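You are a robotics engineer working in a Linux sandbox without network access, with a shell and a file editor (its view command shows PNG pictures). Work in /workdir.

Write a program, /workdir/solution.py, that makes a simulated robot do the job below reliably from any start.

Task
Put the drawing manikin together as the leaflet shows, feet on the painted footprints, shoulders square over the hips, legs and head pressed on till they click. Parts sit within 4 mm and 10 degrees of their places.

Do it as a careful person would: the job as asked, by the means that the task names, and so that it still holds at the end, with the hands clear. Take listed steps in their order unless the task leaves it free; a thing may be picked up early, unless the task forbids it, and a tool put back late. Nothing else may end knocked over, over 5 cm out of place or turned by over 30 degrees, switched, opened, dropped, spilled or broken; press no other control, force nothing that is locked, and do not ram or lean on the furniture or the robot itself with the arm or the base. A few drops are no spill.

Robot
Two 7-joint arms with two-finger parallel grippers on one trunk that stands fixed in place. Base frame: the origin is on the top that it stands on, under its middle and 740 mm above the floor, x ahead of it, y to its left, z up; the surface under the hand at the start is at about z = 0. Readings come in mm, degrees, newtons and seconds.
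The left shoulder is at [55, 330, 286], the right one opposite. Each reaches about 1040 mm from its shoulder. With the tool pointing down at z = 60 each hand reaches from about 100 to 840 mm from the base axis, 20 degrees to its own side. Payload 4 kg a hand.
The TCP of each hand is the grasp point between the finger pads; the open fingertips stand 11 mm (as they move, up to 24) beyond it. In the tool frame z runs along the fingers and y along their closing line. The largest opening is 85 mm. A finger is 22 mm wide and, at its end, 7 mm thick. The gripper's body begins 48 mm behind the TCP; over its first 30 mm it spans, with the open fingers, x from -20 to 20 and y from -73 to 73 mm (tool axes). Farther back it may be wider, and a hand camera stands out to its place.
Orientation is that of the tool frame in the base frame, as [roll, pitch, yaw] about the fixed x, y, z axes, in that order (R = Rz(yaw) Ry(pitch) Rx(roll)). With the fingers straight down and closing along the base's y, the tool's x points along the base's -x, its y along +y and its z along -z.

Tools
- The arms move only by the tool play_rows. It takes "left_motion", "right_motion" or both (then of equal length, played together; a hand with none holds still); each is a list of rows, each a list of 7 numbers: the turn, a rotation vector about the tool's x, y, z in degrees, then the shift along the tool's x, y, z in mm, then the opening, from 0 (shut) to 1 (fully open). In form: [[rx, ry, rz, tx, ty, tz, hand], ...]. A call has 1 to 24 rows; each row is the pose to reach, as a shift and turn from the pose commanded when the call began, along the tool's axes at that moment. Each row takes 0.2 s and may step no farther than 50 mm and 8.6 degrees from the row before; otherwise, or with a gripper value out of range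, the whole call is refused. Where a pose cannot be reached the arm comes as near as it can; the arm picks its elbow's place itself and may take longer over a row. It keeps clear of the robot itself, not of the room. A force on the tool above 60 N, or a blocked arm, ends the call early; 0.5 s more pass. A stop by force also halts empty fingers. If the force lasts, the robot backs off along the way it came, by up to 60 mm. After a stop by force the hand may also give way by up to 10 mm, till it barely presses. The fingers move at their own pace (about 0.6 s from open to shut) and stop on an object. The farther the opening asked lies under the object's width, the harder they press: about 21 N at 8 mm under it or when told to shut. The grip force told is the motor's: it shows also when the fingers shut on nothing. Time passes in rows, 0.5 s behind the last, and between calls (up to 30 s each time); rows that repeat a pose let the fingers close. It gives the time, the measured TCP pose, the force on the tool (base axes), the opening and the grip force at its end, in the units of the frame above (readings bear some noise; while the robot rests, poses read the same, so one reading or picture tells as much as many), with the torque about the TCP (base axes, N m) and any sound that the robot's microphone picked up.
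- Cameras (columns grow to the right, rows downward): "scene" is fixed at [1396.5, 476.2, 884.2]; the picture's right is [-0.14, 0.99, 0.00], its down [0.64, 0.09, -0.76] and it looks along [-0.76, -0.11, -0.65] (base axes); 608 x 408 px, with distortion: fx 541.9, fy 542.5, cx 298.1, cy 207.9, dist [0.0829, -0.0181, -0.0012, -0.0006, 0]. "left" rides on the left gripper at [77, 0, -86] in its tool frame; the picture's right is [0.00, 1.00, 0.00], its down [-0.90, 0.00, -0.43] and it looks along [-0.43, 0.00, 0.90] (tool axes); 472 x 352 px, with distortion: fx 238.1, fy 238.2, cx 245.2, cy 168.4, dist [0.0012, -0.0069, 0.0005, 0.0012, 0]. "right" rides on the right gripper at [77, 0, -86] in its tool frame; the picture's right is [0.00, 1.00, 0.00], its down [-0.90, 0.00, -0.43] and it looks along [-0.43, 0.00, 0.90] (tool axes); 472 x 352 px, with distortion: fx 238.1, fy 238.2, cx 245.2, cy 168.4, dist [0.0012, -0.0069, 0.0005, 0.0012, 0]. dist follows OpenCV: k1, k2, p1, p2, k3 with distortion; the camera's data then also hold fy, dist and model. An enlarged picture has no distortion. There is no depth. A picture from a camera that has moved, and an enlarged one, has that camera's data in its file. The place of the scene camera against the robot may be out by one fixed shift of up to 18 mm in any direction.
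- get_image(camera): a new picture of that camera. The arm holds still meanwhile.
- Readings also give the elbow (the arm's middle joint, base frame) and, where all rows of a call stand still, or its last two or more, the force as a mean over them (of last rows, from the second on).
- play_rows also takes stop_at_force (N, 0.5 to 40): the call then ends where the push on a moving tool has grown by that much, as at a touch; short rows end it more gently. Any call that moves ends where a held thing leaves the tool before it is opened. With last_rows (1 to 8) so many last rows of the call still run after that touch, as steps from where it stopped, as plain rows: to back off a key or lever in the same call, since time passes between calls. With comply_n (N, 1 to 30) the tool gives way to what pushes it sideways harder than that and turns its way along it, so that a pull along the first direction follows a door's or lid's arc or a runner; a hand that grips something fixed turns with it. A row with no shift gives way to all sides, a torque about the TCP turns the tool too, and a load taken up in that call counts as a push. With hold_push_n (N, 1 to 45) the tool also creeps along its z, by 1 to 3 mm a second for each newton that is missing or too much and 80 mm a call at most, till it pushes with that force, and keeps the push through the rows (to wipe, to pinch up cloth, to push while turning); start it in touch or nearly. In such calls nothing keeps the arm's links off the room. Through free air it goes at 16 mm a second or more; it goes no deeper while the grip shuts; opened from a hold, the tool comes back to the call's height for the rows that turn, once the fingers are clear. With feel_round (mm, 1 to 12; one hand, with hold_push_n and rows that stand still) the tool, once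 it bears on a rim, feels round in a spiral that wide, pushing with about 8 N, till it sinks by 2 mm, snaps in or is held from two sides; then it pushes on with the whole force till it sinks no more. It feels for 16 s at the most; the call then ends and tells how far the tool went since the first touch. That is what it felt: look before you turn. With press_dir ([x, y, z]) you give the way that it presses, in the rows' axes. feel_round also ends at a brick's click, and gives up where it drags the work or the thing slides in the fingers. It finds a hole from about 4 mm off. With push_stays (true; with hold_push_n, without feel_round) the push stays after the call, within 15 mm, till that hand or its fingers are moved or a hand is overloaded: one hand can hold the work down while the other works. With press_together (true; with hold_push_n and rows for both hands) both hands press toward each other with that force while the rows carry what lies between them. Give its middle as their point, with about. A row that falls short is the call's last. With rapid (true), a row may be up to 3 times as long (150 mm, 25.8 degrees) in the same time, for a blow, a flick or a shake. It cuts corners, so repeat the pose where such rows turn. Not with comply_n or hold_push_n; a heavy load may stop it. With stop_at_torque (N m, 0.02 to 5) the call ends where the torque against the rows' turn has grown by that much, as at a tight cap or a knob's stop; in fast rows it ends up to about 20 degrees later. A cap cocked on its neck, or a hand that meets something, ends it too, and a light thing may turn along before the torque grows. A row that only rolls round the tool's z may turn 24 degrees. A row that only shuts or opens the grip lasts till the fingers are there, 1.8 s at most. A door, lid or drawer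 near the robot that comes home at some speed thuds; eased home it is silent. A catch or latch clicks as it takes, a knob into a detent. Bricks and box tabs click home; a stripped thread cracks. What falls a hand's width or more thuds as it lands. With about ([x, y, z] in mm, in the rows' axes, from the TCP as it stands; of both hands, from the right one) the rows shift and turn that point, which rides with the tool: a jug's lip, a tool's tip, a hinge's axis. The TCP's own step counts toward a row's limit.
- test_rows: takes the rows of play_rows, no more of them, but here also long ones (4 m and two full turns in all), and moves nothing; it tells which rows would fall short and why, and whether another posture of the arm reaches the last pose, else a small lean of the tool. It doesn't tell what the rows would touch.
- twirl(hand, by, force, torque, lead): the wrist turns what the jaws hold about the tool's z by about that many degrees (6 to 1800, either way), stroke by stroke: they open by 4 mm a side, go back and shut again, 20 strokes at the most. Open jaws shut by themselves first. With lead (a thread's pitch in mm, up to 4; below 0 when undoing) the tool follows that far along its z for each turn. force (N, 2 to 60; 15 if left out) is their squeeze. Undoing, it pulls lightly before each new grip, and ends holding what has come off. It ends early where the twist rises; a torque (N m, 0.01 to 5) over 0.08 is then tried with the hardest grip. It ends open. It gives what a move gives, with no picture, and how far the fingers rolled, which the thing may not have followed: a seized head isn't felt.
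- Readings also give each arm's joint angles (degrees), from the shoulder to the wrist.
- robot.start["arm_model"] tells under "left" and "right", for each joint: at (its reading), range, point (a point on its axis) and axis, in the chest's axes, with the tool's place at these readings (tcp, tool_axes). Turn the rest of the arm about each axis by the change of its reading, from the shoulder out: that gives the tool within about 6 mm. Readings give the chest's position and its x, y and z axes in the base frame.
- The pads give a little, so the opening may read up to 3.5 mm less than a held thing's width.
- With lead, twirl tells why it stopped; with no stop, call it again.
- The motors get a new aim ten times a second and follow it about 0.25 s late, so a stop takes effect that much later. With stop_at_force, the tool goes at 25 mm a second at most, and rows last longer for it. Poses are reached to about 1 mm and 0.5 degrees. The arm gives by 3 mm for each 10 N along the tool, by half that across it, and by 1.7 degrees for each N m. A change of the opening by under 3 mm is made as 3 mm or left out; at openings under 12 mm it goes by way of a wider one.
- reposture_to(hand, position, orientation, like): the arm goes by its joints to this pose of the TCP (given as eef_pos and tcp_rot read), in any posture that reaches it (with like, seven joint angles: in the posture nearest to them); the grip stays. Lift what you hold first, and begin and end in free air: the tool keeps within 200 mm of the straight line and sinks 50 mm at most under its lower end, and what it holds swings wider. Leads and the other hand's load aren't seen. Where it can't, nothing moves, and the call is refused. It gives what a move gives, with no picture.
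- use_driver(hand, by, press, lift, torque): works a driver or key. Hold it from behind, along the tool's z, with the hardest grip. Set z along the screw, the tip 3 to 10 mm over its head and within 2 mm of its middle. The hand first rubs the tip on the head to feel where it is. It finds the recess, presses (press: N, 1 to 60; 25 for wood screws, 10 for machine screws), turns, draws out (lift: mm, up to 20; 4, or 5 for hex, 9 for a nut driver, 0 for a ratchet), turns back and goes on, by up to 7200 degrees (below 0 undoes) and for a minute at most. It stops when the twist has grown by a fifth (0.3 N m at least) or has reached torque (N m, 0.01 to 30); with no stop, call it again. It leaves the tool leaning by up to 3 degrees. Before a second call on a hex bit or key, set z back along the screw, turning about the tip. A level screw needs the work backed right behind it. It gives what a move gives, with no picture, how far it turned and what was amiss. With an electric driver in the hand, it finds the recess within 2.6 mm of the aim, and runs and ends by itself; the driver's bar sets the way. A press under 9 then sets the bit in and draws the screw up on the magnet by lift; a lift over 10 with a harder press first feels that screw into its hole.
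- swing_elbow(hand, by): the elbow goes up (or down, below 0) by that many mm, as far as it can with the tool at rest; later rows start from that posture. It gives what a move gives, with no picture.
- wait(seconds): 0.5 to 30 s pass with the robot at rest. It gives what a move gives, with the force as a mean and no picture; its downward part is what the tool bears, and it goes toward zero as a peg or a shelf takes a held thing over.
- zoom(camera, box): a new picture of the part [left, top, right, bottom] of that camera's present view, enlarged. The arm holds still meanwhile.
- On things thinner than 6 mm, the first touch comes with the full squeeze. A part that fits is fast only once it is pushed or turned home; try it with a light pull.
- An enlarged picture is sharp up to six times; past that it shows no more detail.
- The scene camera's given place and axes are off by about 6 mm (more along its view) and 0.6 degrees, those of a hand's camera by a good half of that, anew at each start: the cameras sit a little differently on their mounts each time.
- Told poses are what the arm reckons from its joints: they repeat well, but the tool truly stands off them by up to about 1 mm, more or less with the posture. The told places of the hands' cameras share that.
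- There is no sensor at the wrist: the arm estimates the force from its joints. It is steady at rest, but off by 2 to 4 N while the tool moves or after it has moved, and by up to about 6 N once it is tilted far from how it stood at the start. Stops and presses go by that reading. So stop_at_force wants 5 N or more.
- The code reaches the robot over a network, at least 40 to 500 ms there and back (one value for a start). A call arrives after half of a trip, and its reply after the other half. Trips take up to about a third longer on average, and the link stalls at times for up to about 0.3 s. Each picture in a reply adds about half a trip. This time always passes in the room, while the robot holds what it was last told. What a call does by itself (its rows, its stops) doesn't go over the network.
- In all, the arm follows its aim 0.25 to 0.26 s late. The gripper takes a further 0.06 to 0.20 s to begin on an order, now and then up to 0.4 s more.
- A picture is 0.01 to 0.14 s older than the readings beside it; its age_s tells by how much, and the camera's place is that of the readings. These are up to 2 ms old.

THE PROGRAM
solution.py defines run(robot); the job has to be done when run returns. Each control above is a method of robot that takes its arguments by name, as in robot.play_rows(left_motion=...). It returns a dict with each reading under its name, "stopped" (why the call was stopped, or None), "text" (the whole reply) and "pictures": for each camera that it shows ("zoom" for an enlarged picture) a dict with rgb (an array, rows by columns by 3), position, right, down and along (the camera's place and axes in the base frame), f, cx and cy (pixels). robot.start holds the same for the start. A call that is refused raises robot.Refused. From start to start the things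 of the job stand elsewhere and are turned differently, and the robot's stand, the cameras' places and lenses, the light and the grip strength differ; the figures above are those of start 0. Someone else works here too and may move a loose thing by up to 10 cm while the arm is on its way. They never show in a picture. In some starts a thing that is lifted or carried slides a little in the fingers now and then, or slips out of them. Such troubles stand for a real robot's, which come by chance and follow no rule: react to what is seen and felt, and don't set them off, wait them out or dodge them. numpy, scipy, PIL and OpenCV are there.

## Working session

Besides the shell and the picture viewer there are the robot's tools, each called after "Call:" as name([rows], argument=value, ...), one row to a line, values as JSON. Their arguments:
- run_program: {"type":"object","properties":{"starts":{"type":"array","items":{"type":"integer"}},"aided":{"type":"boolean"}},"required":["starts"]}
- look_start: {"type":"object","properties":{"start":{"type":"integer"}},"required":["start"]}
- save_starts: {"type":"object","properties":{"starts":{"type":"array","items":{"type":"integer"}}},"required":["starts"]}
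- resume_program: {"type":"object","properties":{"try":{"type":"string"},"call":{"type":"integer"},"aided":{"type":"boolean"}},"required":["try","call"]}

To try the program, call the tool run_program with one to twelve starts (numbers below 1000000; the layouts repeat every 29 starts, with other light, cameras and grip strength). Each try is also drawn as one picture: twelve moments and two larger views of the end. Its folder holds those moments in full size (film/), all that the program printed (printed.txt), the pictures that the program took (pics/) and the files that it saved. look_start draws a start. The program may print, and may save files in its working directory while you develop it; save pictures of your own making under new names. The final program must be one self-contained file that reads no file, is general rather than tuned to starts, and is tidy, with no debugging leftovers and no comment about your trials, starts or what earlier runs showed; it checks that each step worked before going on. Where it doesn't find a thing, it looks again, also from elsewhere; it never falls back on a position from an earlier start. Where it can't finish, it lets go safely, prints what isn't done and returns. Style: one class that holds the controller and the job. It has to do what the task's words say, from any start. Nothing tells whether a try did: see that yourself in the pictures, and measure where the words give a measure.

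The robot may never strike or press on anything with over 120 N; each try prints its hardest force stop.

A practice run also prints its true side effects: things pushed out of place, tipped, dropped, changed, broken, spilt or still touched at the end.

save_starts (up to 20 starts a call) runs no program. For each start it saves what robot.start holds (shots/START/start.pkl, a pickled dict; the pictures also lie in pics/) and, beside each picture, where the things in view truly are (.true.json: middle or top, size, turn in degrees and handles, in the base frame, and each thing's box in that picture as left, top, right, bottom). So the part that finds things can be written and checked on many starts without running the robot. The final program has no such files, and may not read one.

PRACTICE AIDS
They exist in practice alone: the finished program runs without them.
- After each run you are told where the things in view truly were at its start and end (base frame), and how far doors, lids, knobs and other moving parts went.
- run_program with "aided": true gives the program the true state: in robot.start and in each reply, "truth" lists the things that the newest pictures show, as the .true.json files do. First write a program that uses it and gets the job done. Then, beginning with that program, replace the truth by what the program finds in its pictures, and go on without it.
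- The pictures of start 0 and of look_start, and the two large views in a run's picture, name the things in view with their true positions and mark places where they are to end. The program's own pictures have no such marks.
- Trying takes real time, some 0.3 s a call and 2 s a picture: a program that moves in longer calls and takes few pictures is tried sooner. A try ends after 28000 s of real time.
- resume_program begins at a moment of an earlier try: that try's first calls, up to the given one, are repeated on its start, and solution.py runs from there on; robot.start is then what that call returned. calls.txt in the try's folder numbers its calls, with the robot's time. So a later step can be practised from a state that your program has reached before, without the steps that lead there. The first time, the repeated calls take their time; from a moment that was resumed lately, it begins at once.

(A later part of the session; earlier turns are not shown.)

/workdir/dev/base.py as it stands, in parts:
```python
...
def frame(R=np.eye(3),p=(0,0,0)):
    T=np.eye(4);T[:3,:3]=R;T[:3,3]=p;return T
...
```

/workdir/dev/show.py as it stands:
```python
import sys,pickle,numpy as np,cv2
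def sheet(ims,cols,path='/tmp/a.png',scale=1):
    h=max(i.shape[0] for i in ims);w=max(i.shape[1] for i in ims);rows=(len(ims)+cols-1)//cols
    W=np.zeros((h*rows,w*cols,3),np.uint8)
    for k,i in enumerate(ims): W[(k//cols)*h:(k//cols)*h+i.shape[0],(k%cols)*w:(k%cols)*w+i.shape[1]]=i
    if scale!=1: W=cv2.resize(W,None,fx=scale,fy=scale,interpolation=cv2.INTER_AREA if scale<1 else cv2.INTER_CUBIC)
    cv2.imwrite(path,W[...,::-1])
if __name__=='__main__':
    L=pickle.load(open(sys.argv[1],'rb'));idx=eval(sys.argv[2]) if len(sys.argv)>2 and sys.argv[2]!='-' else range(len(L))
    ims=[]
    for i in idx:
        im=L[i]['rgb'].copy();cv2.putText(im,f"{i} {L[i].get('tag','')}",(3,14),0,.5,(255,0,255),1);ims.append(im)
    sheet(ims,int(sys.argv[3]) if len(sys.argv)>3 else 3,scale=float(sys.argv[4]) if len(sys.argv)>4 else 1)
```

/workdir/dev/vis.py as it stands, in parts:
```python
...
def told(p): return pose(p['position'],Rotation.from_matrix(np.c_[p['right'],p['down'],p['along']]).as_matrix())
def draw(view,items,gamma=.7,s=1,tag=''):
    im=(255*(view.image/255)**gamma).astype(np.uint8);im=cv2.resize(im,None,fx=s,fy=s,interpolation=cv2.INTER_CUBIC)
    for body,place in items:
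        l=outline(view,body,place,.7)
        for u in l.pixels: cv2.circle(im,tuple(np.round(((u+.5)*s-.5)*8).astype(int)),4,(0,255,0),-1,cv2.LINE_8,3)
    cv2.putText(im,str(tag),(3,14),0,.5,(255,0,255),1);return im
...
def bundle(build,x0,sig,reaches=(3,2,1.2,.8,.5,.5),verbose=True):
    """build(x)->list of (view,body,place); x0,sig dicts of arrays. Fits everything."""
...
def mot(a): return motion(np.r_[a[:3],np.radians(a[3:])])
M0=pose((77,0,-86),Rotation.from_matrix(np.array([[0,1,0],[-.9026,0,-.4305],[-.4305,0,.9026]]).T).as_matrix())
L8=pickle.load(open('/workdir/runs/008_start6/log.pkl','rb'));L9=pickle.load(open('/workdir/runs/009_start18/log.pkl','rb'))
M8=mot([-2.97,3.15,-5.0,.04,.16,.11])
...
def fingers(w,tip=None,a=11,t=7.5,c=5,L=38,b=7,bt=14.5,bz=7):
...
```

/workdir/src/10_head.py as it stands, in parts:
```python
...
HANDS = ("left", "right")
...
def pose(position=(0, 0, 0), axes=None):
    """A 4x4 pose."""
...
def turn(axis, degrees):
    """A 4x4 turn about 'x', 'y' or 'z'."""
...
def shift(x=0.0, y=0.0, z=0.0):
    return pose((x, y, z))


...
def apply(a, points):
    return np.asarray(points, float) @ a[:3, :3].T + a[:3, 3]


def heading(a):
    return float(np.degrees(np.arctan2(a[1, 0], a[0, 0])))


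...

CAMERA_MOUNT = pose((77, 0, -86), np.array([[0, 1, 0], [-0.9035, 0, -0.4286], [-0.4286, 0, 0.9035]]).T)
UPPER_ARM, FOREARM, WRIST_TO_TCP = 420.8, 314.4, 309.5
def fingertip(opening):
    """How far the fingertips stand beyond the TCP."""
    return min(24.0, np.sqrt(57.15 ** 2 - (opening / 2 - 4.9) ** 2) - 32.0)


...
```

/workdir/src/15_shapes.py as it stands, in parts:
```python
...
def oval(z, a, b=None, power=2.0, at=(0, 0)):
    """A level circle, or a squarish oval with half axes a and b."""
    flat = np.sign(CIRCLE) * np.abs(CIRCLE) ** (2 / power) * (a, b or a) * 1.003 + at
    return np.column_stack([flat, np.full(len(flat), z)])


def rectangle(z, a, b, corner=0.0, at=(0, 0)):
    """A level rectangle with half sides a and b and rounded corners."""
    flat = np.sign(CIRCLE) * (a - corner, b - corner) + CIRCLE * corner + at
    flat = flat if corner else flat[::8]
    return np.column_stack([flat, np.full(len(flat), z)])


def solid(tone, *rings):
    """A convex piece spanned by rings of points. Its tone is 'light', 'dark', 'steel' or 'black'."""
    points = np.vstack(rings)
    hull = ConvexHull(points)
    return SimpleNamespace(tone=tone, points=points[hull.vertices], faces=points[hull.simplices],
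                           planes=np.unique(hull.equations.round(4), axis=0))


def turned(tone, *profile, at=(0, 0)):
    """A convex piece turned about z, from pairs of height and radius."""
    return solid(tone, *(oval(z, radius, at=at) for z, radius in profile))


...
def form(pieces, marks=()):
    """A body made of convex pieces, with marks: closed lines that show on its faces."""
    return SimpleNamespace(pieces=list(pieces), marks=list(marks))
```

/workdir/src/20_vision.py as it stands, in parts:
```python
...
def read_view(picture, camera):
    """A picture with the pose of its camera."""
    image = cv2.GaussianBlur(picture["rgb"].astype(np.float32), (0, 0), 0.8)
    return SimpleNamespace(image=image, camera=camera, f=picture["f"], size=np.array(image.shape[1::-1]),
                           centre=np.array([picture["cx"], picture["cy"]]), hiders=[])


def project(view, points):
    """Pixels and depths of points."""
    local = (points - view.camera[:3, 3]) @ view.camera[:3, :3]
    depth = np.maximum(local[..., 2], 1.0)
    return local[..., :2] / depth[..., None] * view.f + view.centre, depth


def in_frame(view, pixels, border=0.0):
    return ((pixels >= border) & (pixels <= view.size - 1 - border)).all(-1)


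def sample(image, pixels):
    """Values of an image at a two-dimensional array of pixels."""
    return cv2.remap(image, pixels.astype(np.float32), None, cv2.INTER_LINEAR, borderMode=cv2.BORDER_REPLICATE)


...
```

View /tmp/a.png

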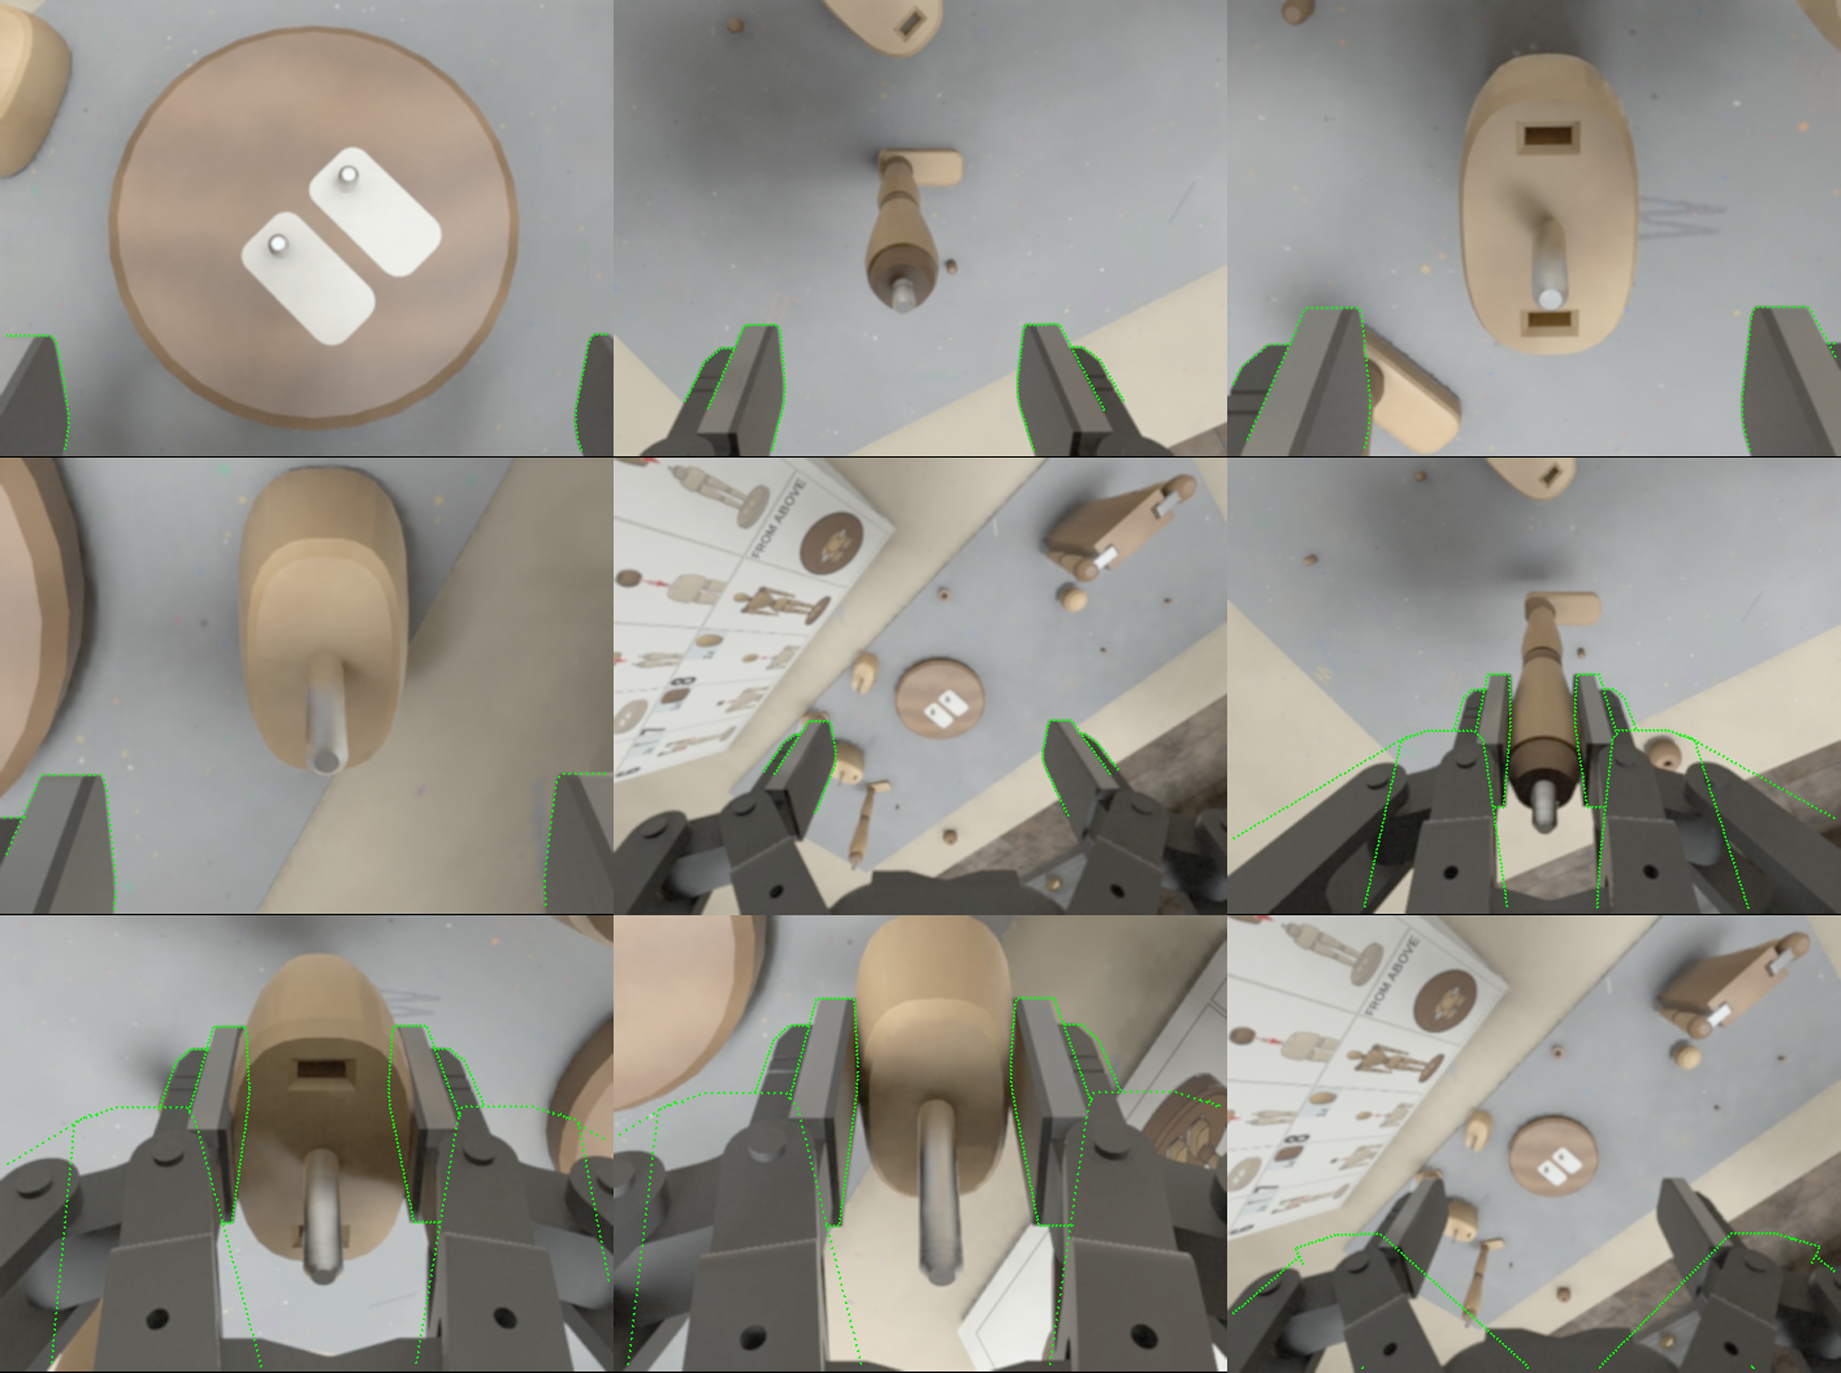

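```bash
cd /workdir; python3 - <<'E'
import re
s=open('src/15_shapes.py').read()
s+='''

def finger_pads(opening):
    """The pads and the fingers behind them, in the tool frame."""
    tip, pieces = fingertip(opening), []
    face = np.vstack([rectangle(0, 11, 19, 5.4, (0, tip - 19))[:16], [(-11, tip - 38, 0), (11, tip - 38, 0)]])
    for side in (-1, 1):
        inner = side * (opening / 2 + 0.3)
        pieces.append(solid("black", *(face[:, [0, 2, 1]] + (0, inner + side * y, 0) for y in (0, 6.8))))
        pieces.append(solid("black", *(rectangle(tip - z, 6.4, half, at=(0, inner + side * (6.8 + half)))
                                       for z, half in ((6, 2.6), (11, 3.6), (38, 3.6)))))
    return form(pieces)


def finger_links(opening):
    """Pieces that cover the palm and the links between it and the fingers."""
    tip, pieces = fingertip(opening), [solid("black", rectangle(-50, 21, 30), rectangle(-62, 26, 36))]
    for side in (-1, 1):
        inner = side * opening / 2
        pieces.append(solid("black", rectangle(tip - 38, 13.5, 5, at=(0, inner + side * 12)),
                            rectangle(tip - 54, 19.5, 8, at=(0, inner + side * 12)),
                            rectangle(-62, 19.5, 9, at=(0, side * 18))))
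        pieces.append(solid("black", rectangle(tip - 43, 13.5, 8, at=(0, inner + side * 15)),
                            rectangle(-64, 13.5, 10, at=(0, side * 63))))
    return form(pieces)
'''
open('src/15_shapes.py','w').write(s)
s=open('src/10_head.py').read()
s=s.replace("return min(24.0, np.sqrt(57.15 ** 2 - (opening / 2 - 4.9) ** 2) - 32.0)","return np.sqrt(57.15 ** 2 - (opening / 2 - 5.6) ** 2) - 32.75")
s=s.replace("[[0, 1, 0], [-0.9035, 0, -0.4286], [-0.4286, 0, 0.9035]]","[[0, 1, 0], [-0.9026, 0, -0.4305], [-0.4305, 0, 0.9026]]")
open('src/10_head.py','w').write(s)
E
cat >> dev/vis.py <<'E'
def hand_hiders(T,w): return [(finger_pads(w),T,.8),(finger_links(w),T,1.)]
def lview(p,M,D=(0,0,0)):
    if '_v' not in p: p['_v']=read_view(p,None);p['_v'].hiders=sum((hand_hiders(p['tool'][h],p['width'][h]) for h in HANDS),[])
    v=p['_v'];v.camera=shift(*D)@p['tool'][p['hand']]@M0@M;return v
E
cat > /tmp/t.py <<'E'
import sys;sys.path.insert(0,'/workdir/dev')
from vis import *
# left mounts from own fingers and the other hand's fingers
for L,own,oth in((L8,[12,14,18],[14,18,24,27,28,31,35]),(L9,[0,2,4,6],[20,21,22])):
    V={i:read_view(L[i],None) for i in own+oth};W={i:read_view(L[i],None) for i in own}
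    def build(x):
        R=[]
        for i in own:
            v=W[i];v.camera=M0@mot(x['M']);v.hiders=[(finger_links(85),np.eye(4),1)];R.append((v,finger_pads(L[i]['width']['left']),np.eye(4)))
        return R
    x=bundle(build,dict(M=np.zeros(6)),dict(M=[4,4,4,.4,.4,.4]),(6,5,4,3,2,1.2,.8,.5,.5))
    ims=[draw(v,[(b,P)],.5) for v,b,P in build(x)][:3]
    for i in oth[-3:]:
        p=L[i];v=V[i];v.camera=p['tool']['left']@M0@mot(x['M']);ims.append(draw(v,[(finger_pads(p['width']['right']),p['tool']['right'])],.5))
    if L is L8: I=ims
sheet(I+ims,4)
E
time python3 /tmp/t.py
```

```text
median miss per view [0.12 0.04 0.04]
M [3.2, 0.95, -2.05, 0.24, 0.01, 0.3]   +- 0.43
median miss per view [0.15 0.11 0.17 0.08]
M [0.05, 0.38, -2.87, -0.0, 0.31, 0.1]   +- 0.45
real	0m1.758s
user	0m1.820s
sys	0m0.112s
```

View /tmp/a.png

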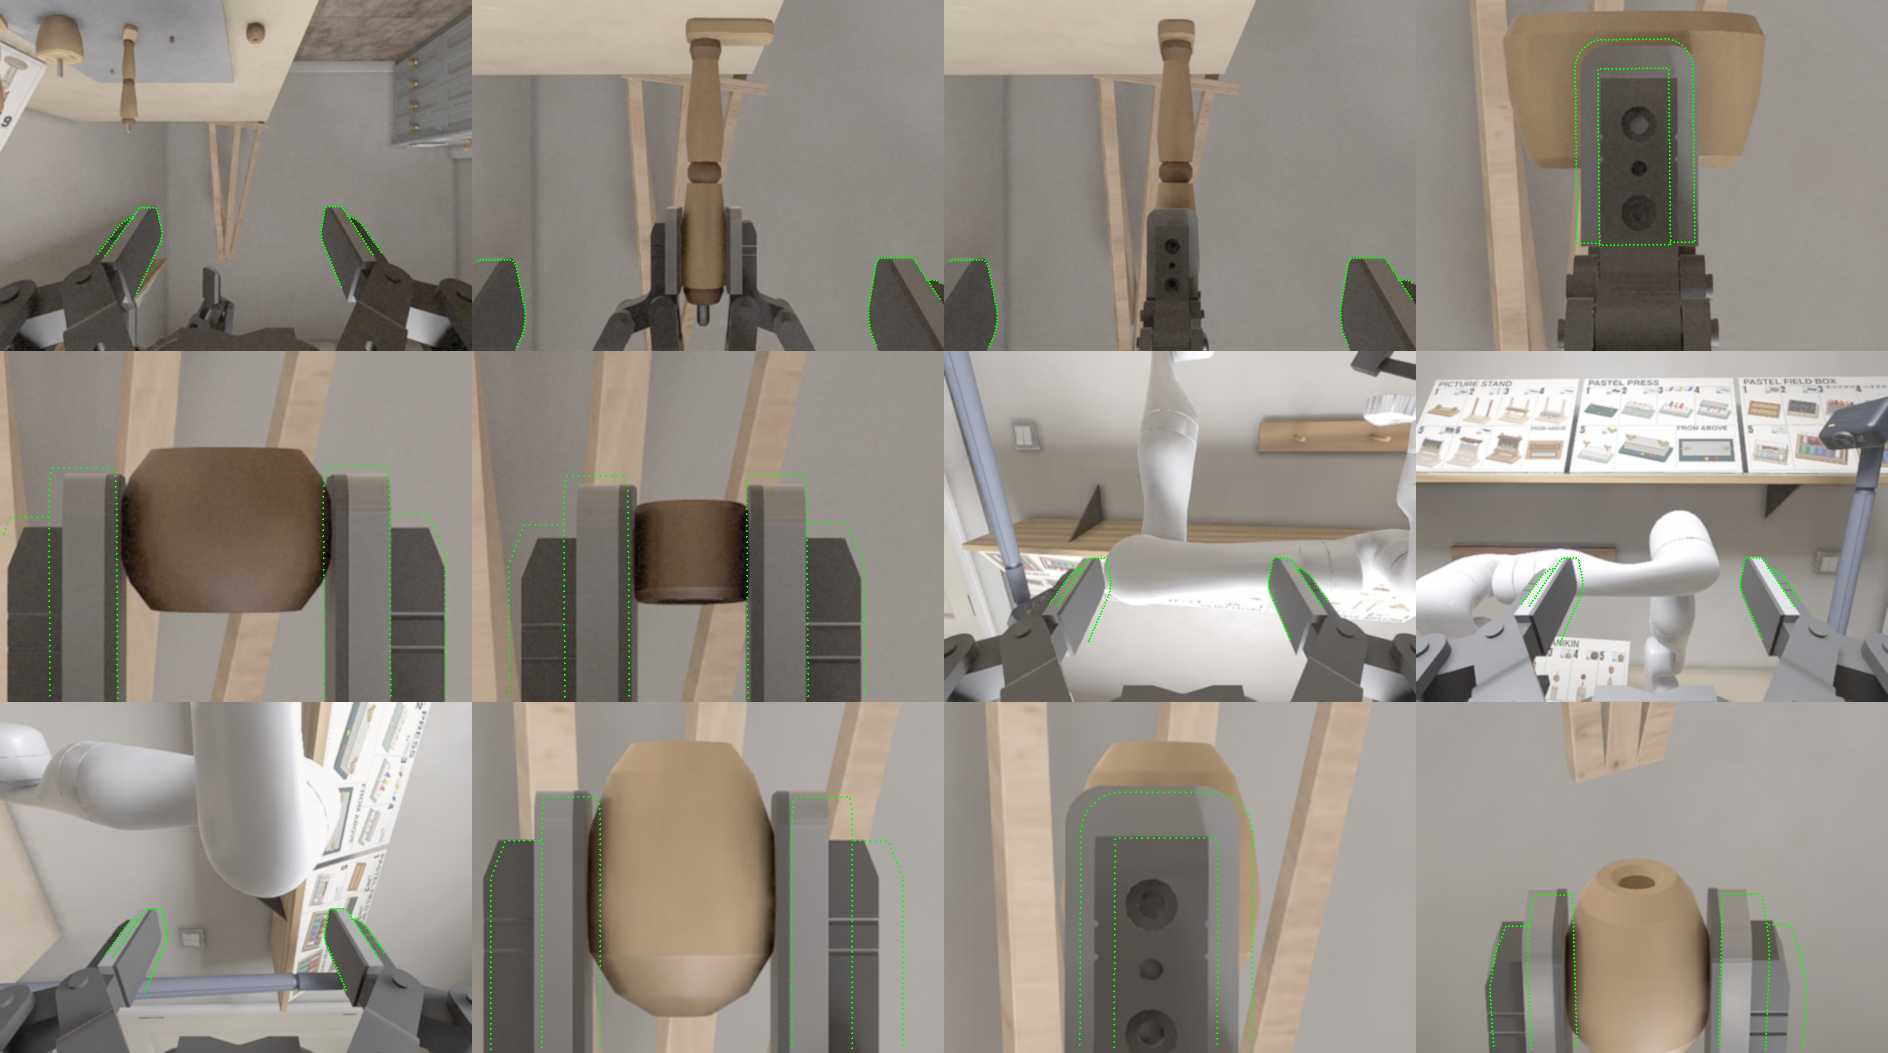

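```bash
cd /workdir; cat >> dev/vis.py <<'E'
ML8=mot([3.2,.95,-2.05,.24,.01,.3]);ML9=mot([.05,.38,-2.87,0,.31,.1])
def study(shape,x0,sig,items,show=None,cols=4,scale=1,reaches=(3,2.5,2,1.5,1.2,.8,.5,.5)):
    """items: (picture, mount, part pose in base, group)"""
    G=max(i[3] for i in items)+1
    x0=dict(x0,G=np.zeros((G,6)));sig=dict(sig,G=sig.get('G',[1.5,1.5,1.5,1,1,2]))
    def build(x):
        b=shape(x);return [(lview(p,M),b,P@mot(x['G'][g])) for p,M,P,g in items]
    x=bundle(build,x0,sig,reaches)
    sheet([draw(v,[(b,P)],.6) for v,b,P in build(x)],cols,scale=scale);return x
def held(p,depth,spin=0): return p['tool']['right']@shift(0,0,depth)@turn('x',180)@turn('z',spin)
E
cat > /tmp/t.py <<'E'
import sys;sys.path.insert(0,'/workdir/dev')
from vis import *
def leg(x):
    a,y0,y1,c,h,ch=x['foot'];z=x['z'];at=(0,(y0+y1)/2);b=(y1-y0)/2
    P=[solid('light',rectangle(0,a-x['fb'],b-x['fb'],c-x['fb'],at),rectangle(x['fb'],a,b,c,at),rectangle(h-ch,a,b,c,at),rectangle(h,a-ch,b-ch,c-ch,at))]
    k=x['ankle'];P.append(turned('dark',(h,k[0]),(k[1],k[2]),(z[0],k[3])))
    k=x['shin'];P.append(turned('light',(z[0],k[0]),(k[1],k[2]),(k[3],k[4]),(z[1],k[5])))
    k=x['knee'];P.append(turned('dark',(z[1],k[0]),(k[1],k[2]),(k[3],k[2]),(z[2],k[0])))
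    k=x['thigh'];P.append(turned('light',(z[2],k[0]),(k[1],k[2]),(k[3],k[4]),(z[3],k[5])))
    k=x['hip'];P.append(turned('dark',(z[3],k[0]),(k[1],k[2]),(z[4],k[3])))
    return form(P+[peg(z[4],139)])
x0=dict(foot=[8.5,-30.5,8.5,5,9,1],fb=.6,z=[17.5,63.5,73.5,121.5,129],ankle=[7,12.5,7.5,6],shin=[5.9,40,8.1,52,8.85,7.5],knee=[6,66.5,7.8,70.5],thigh=[8.05,95,10.6,111,11.5,10.3],hip=[9.5,126,8.45,7])
sig={k:1 for k in x0};sig['G']=[1.5,1.5,1.5,.5,.5,2]
I=[(L8[13],M8,pose([594,-448,10])@turn('z',-168)@shift(0,9.5,0),0)]+[(L8[i],ML8,held(L8[i],108),1+(i>17)) for i in range(14,22)]+[(L8[22],M8,held(L8[22],108),3)]
print([ (L8[i]['tag'],heading(L8[i]['tool']['right'])) for i in range(13,23)])
study(leg,x0,sig,I)
E
time python3 /tmp/t.py
```

```text
[('leg', -167.7), ('leg', 135.0), ('leg', 135.0), ('leg', 135.0), ('leg', 135.0), ('leg', 45.0), ('leg', 45.0), ('leg', 45.0), ('leg', 45.0), ('leg held', -167.8)]
median miss per view [0.18 0.15 0.03 0.04 0.03 0.23 0.23 0.07 0.03 0.12]
foot [8.17, -31.04, 9.02, 5.58, 8.84, 1.48]   +- 0.24
fb 1.14   +- 0.18
z [17.9, 64.21, 74.22, 120.45, 128.35]   +- 0.08
ankle [6.77, 12.84, 7.39, 6.02]   +- 0.25
shin [5.81, 40.09, 7.96, 51.63, 8.83, 7.69]   +- 0.97
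knee [5.82, 67.15, 7.81, 71.22]   +- 0.14
thigh [8.02, 94.79, 10.3, 112.28, 11.19, 10.27]   +- 0.63
hip [10.14, 125.34, 8.7, 7.4]   +- 0.54
G [[0.87, 0.18, 0.62, -0.34, 0.71, -0.72], [2.15, -2.05, -0.17, -0.97, 0.1, -0.06], [2.25, -0.94, -0.55, -0.34, -0.14, 2.83], [1.55, -1.07, -2.53, -0.69, -1.25, -0.16]]   +- 0.52
real	0m6.980s
user	0m7.010s
sys	0m0.097s
```

View /tmp/a.png

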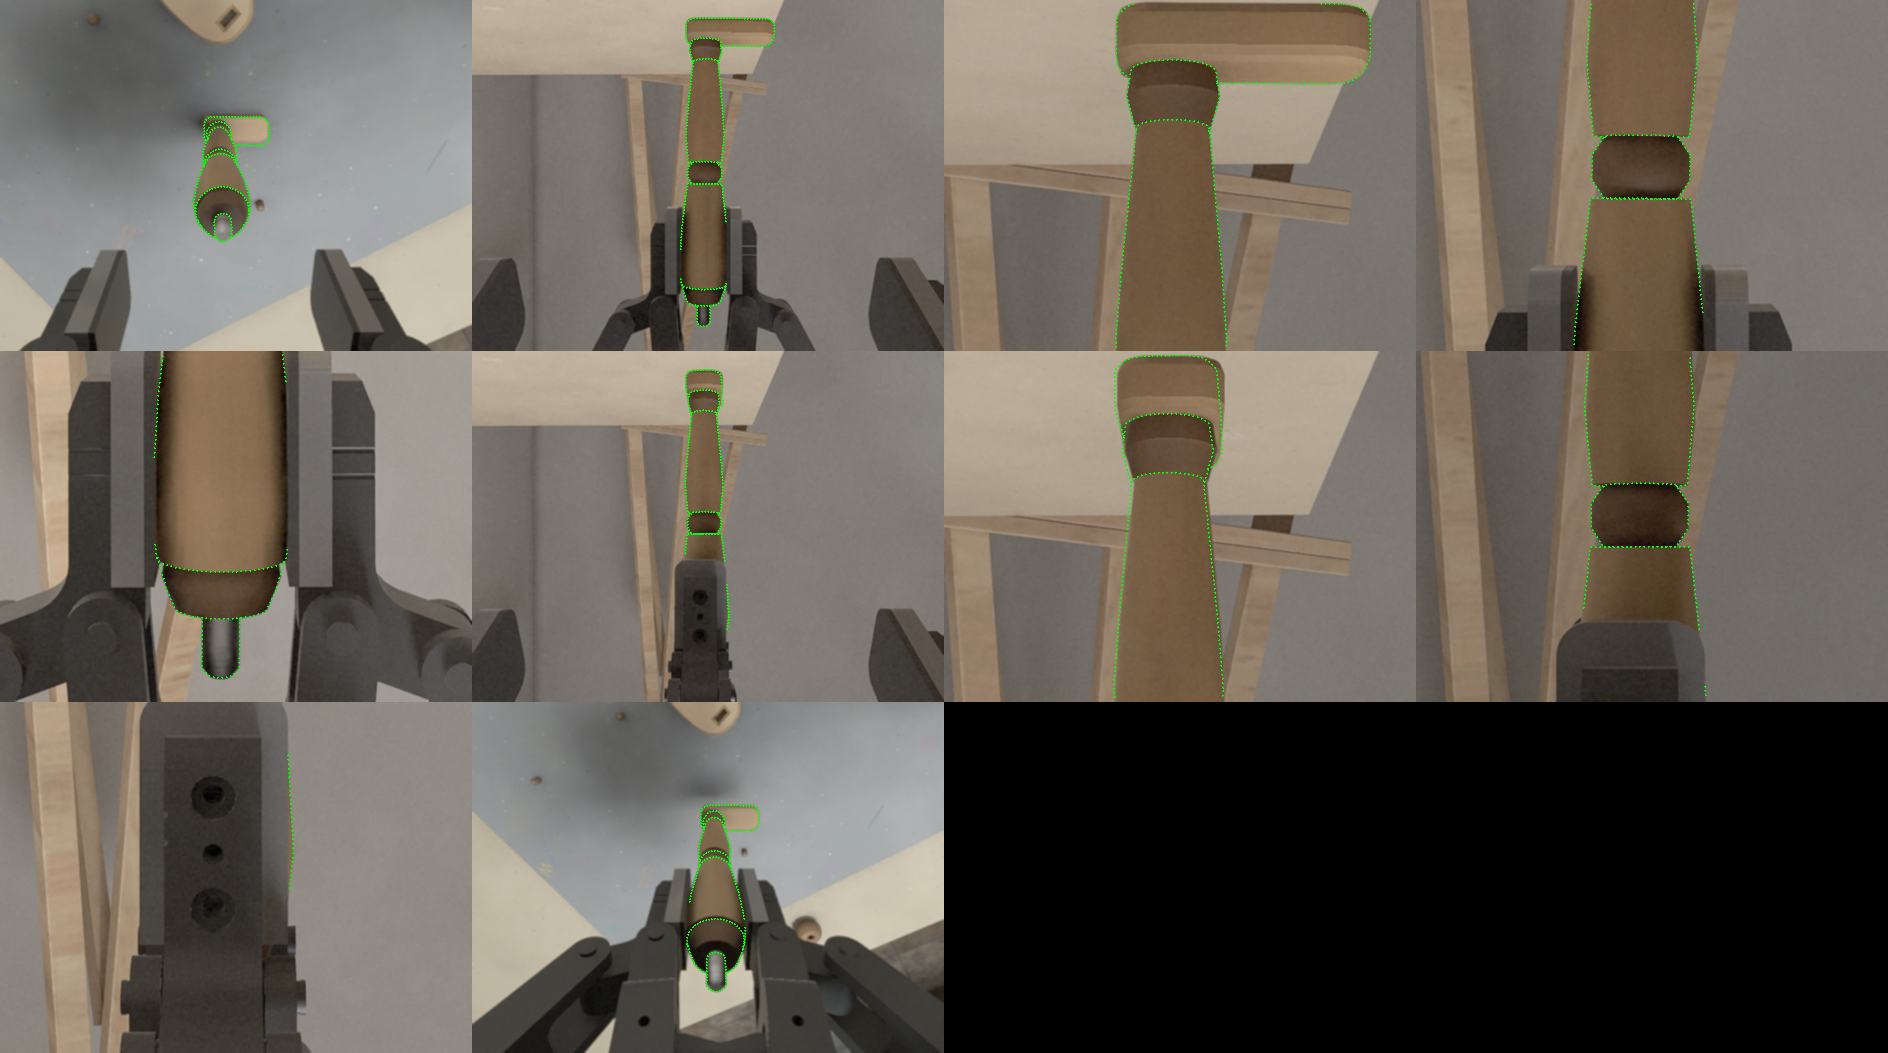

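```bash
cd /workdir; cat > /tmp/t.py <<'E'
import sys;sys.path.insert(0,'/workdir/dev')
from vis import *
import os
def hips(x):
    R=x['R'];p=x['p'];z=[0,*x['z']];T=oval(z[-1]+.03,*R[-1],p)
    return form([solid('light',*(oval(h,a,b,p) for h,(a,b) in zip(z,R))),peg(z[-1],62)],[T])
x0=dict(R=[(24.5,14.3),(26.7,16),(25.9,15.2),(21.9,13),(20,11.8)],z=[4,15,29.5,32],p=2.6)
I=[(L8[26],M8,pose([387,-447,10])@turn('z',-19),0),(L8[27],ML8,held(L8[27],30),1),(L8[28],ML8,held(L8[28],30),2),(L8[29],M8,held(L8[29],30),3)]
study(hips,x0,dict(R=1,z=1,p=.5),I);os.rename('/tmp/a.png','/tmp/1.png')
def chest(x):
    R=x['R'];p=x['p'];z=[0,*x['z']];T=oval(z[-1]+.03,*R[-1],p);s=x['slot']
    return form([solid('light',*(oval(h,a,b,p) for h,(a,b) in zip(z,R))),peg(z[-1],73)],[T]+[rectangle(z[-1]+.03,s[1],s[2],at=(k*s[0],0)) for k in(-1,1)])
x0=dict(R=[(15,10),(18,12.3),(20,13.3),(24,15.6),(27,17),(28.5,17),(27,16)],z=[4,10,22,34,49,52],p=2.6,slot=[18,2.8,5.8])
I=[(L8[23],M8,pose([521,-484,10])@turn('z',-122),0),(L8[24],ML8,held(L8[24],38),1),(L8[25],M8,held(L8[25],38),2)]
study(chest,x0,dict(R=1,z=1,p=.5,slot=1),I);os.rename('/tmp/a.png','/tmp/2.png')
def ball(x):
    r=x['r'];z=x['z'];H=x['H'];pr=list(zip([0,*z],r));pr=pr+[(H-h,q) for h,q in pr]
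    return form([turned('dark',*pr)],[oval(H+.03,x['c']),oval(H+.03,r[0])])
I=[(L8[30],M8,pose([721,-327,0]),0),(L8[31],ML8,held(L8[31],27),1),(L8[32],ML8,held(L8[32],27),2),(L8[33],M8,held(L8[33],27),3)]
study(ball,dict(r=[9.5,12.1,13.4,13.8],z=[3.5,7,9.5],H=20,c=4.75),dict(r=1,z=1,H=.1,c=.5),I);os.rename('/tmp/a.png','/tmp/3.png')
def head(x):
    return form([turned('light',*zip([0,*x['z']],x['r']))],[oval(x['z'][-1]+.03,x['r'][-1])])
I=[(L9[18],M9,pose([192,-83,10]),0),(L9[19],M9,held(L9[19],32),1),(L9[20],ML9,held(L9[20],32),2),(L9[22],ML9,held(L9[22],32),3),(L8[38],M8,pose([289,-196,10]),4)] if (M9:=mot([0,0,0,0,0,0])) is not None else 0
v=read_view(L9[19],None)
st=pickle.load(open('/workdir/shots/18/start.pkl','rb'))
def build(x):
    v.camera=M0@mot(x['M']);v.hiders=[(finger_links(26.9),np.eye(4),1)];return [(v,finger_pads(26.),np.eye(4))]
M9=mot(bundle(build,dict(M=np.zeros(6)),dict(M=[4,4,4,.1,.1,.1]),(6,5,4,3,2,1.2,.8,.5,.5))['M'])
I=[(L9[18],M9,pose([192,-83,10]),0),(L9[19],M9,held(L9[19],32),1),(L9[20],ML9,held(L9[20],32),2),(L9[22],ML9,held(L9[22],32),3),(L8[38],M8,pose([289,-196,10]),4)]
study(head,dict(r=[7,10,12.3,13.4,13.2,12.2,9.2,4],z=[4,11,18,24,28.5,34,36.5]),dict(r=1,z=1),I);os.rename('/tmp/a.png','/tmp/4.png')
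sheet([cv2.imread(f'/tmp/{i}.png')[:351,:,::-1] for i in(1,2,3,4)],1)
E
time python3 /tmp/t.py
```

```text
median miss per view [0.04 0.07 0.03 0.06]
R [[25.11, 14.71], [27.0, 15.96], [25.85, 15.23], [22.17, 12.83], [20.01, 12.57]]   +- 0.24
z [4.08, 16.02, 27.43, 30.49]   +- 0.34
p 2.68   +- 0.02
G [[0.02, -0.44, 0.44, -0.13, -1.34, 0.34], [-0.41, -0.75, -0.03, -0.27, -0.37, -0.76], [-0.33, -1.31, -0.26, 0.43, -0.07, -0.59], [-0.38, 0.23, -0.88, 0.1, -1.41, -0.17]]   +- 0.85
median miss per view [0.04 0.06 0.08]
R [[15.42, 10.83], [19.17, 11.97], [20.0, 13.3], [25.25, 15.61], [28.03, 16.86], [28.83, 16.63], [26.54, 16.25]]   +- 1.0
z [2.23, 10.0, 21.72, 34.91, 47.85, 51.61]   +- 1.0
p 2.63   +- 0.01
slot [17.6, 1.27, 5.59]   +- 0.11
G [[3.14, -0.28, -0.94, -0.21, -2.13, 0.34], [-0.58, -1.13, -0.48, -0.91, 2.99, 0.88], [2.43, -0.15, 0.2, -0.57, -0.5, 0.34]]   +- 0.53
median miss per view [0.02 0.02 0.01 0.02]
r [9.51, 12.08, 13.37, 13.75]   +- 0.1
z [3.39, 6.7, 9.84]   +- 0.5
H 20.04   +- 0.06
c 3.42   +- 0.05
G [[-1.41, 0.5, -0.52, 0.07, 0.03, 2.93], [0.09, -0.9, 0.83, -0.42, -0.18, -0.17], [0.38, 0.75, 0.81, -0.11, -0.68, -0.14], [-0.25, 0.15, 0.77, -0.06, -0.29, 2.62]]   +- 1.97
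median miss per view [0.04]
M [-0.28, 2.19, 10.05, 0.02, 0.02, 0.07]   +- 0.19
median miss per view [0.03 0.14 0.07 0.1  0.04]
r [7.95, 10.8, 12.71, 13.74, 13.15, 12.57, 7.77, 4.01]   +- 0.36
z [3.86, 10.17, 19.36, 23.32, 26.76, 33.18, 36.35]   +- 0.67
G [[1.3, -5.84, -8.8, -1.18, 0.4, 2.16], [-1.84, -2.12, 0.32, -2.84, 4.71, 0.5], [5.91, 1.0, 1.24, -0.13, 0.25, -0.32], [1.92, 1.24, 0.21, 1.52, 0.61, 0.05], [-0.47, -0.85, -0.4, -1.12, -0.85, 0.61]]   +- 1.98
real	0m8.414s
user	0m11.219s
sys	0m0.199s
```

View /tmp/a.png

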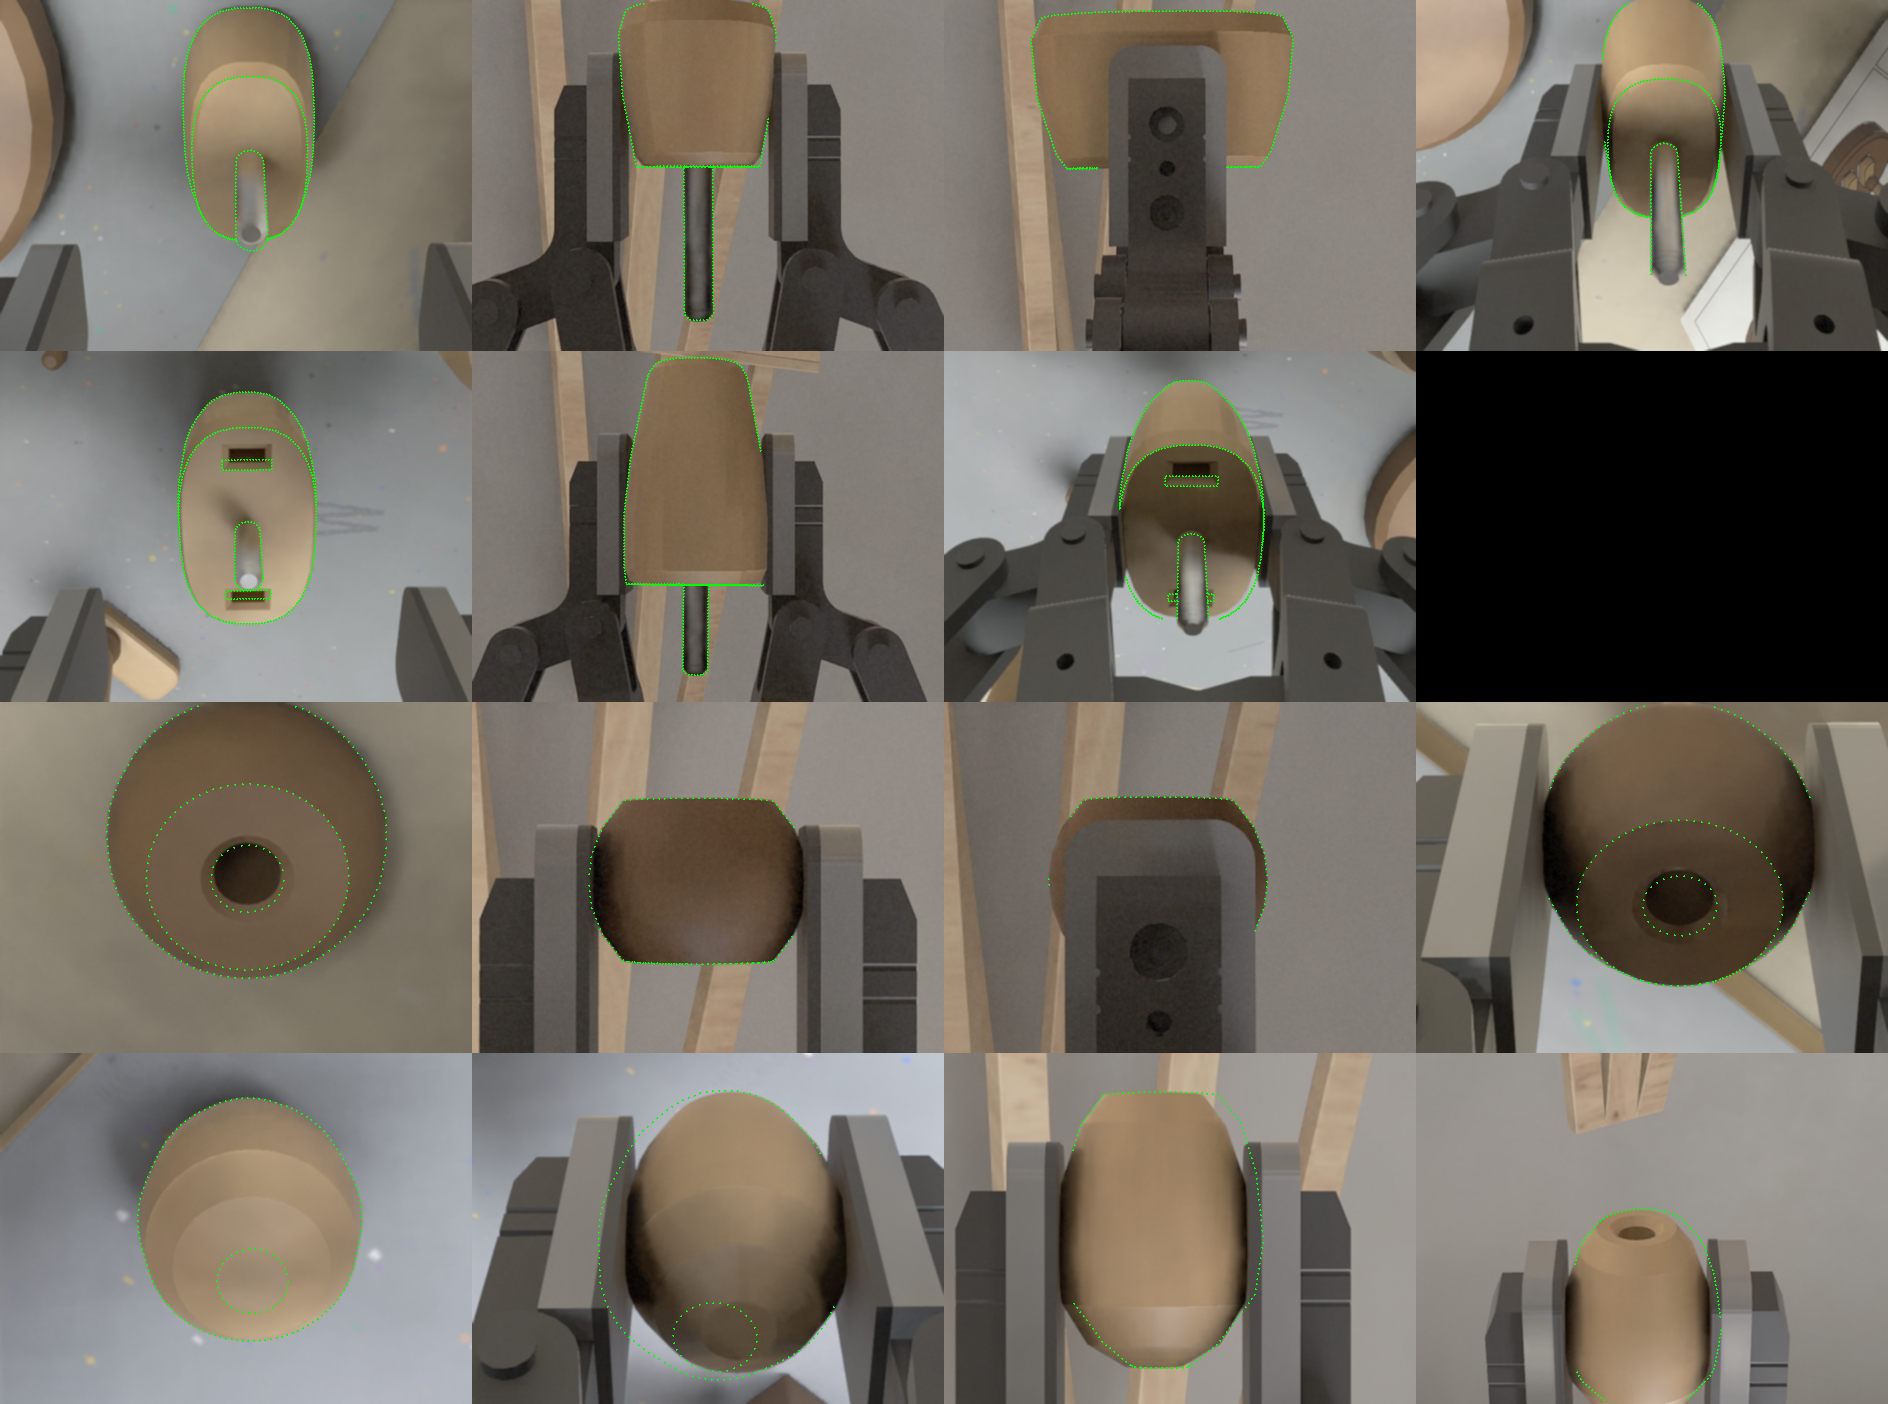

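```bash
cd /workdir; cat >> dev/vis.py <<'E'
import json,os
def truth(k):
    T={}
    for c in['scene','left','right']:
        for t in json.load(open(f'/workdir/shots/{k}/pics/000_{c}.true.json'))['things']: T[(t['name'],tuple(t['centre']))]=t
    return list(T.values())
def start(k): return pickle.load(open(f'/workdir/shots/{k}/start.pkl','rb'))
def board_of(T):
    b=[t for t in T if 'board' in t['name']][0];return pose([*b['centre'][:2],0])@turn('z',b['yaw'])
KS=sorted(map(int,os.listdir('/workdir/shots')))
E
cat > /tmp/t.py <<'E'
import sys;sys.path.insert(0,'/workdir/dev')
from vis import *
ims=[]
for k in KS[:60:3][:18]:
    s=start(k);B=board_of(truth(k));h='left' if B[1,3]>0 else 'right';p=s['pictures'][h];v=read_view(p,told(p))
    g=np.mgrid[-360:360:10,-140:140:10,10:11].reshape(3,-1).T;u=project(v,apply(B,g))[0];u=u[in_frame(v,u)]
    c=np.log(v.image+4);ref=np.median(sample(c,u[None])[0],0);c=c-ref
    rg=c[...,0]-c[...,1];gb=c[...,1]-c[...,2]
    im=np.clip(np.dstack([rg/.4,gb/.5,0*rg])*255,0,255).astype(np.uint8)
    ims+=[p['rgb'],im];print(k,np.exp(ref),end='; ')
sheet(ims,6,scale=.66)
E
time python3 /tmp/t.py
```

```text
0 [169.26 166.51 164.6 ]; 3 [176.29 173.31 171.22]; 6 [117.11 117.83 116.63]; 9 [148.09 151.02 150.09]; 12 [142.4  143.69 142.74]; 15 [139.76 133.5  127.69]; 18 [146.88 148.96 158.7 ]; 21 [150.86 150.17 151.88]; 24 [156.99 147.99 145.01]; 27 [113.05 111.07 111.63]; 30 [118.64 120.19 125.84]; 58 [137.26 145.35 150.22]; 61 [164.72 173.94 183.15]; 64 [111.07 118.15 122.66]; 67 [143.76 142.59 144.05]; 70 [174.54 173.54 170.96]; 73 [144.15 146.39 149.39]; 76 [136.72 135.13 136.64]; 
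real	0m0.637s
user	0m0.704s
sys	0m0.108s
```

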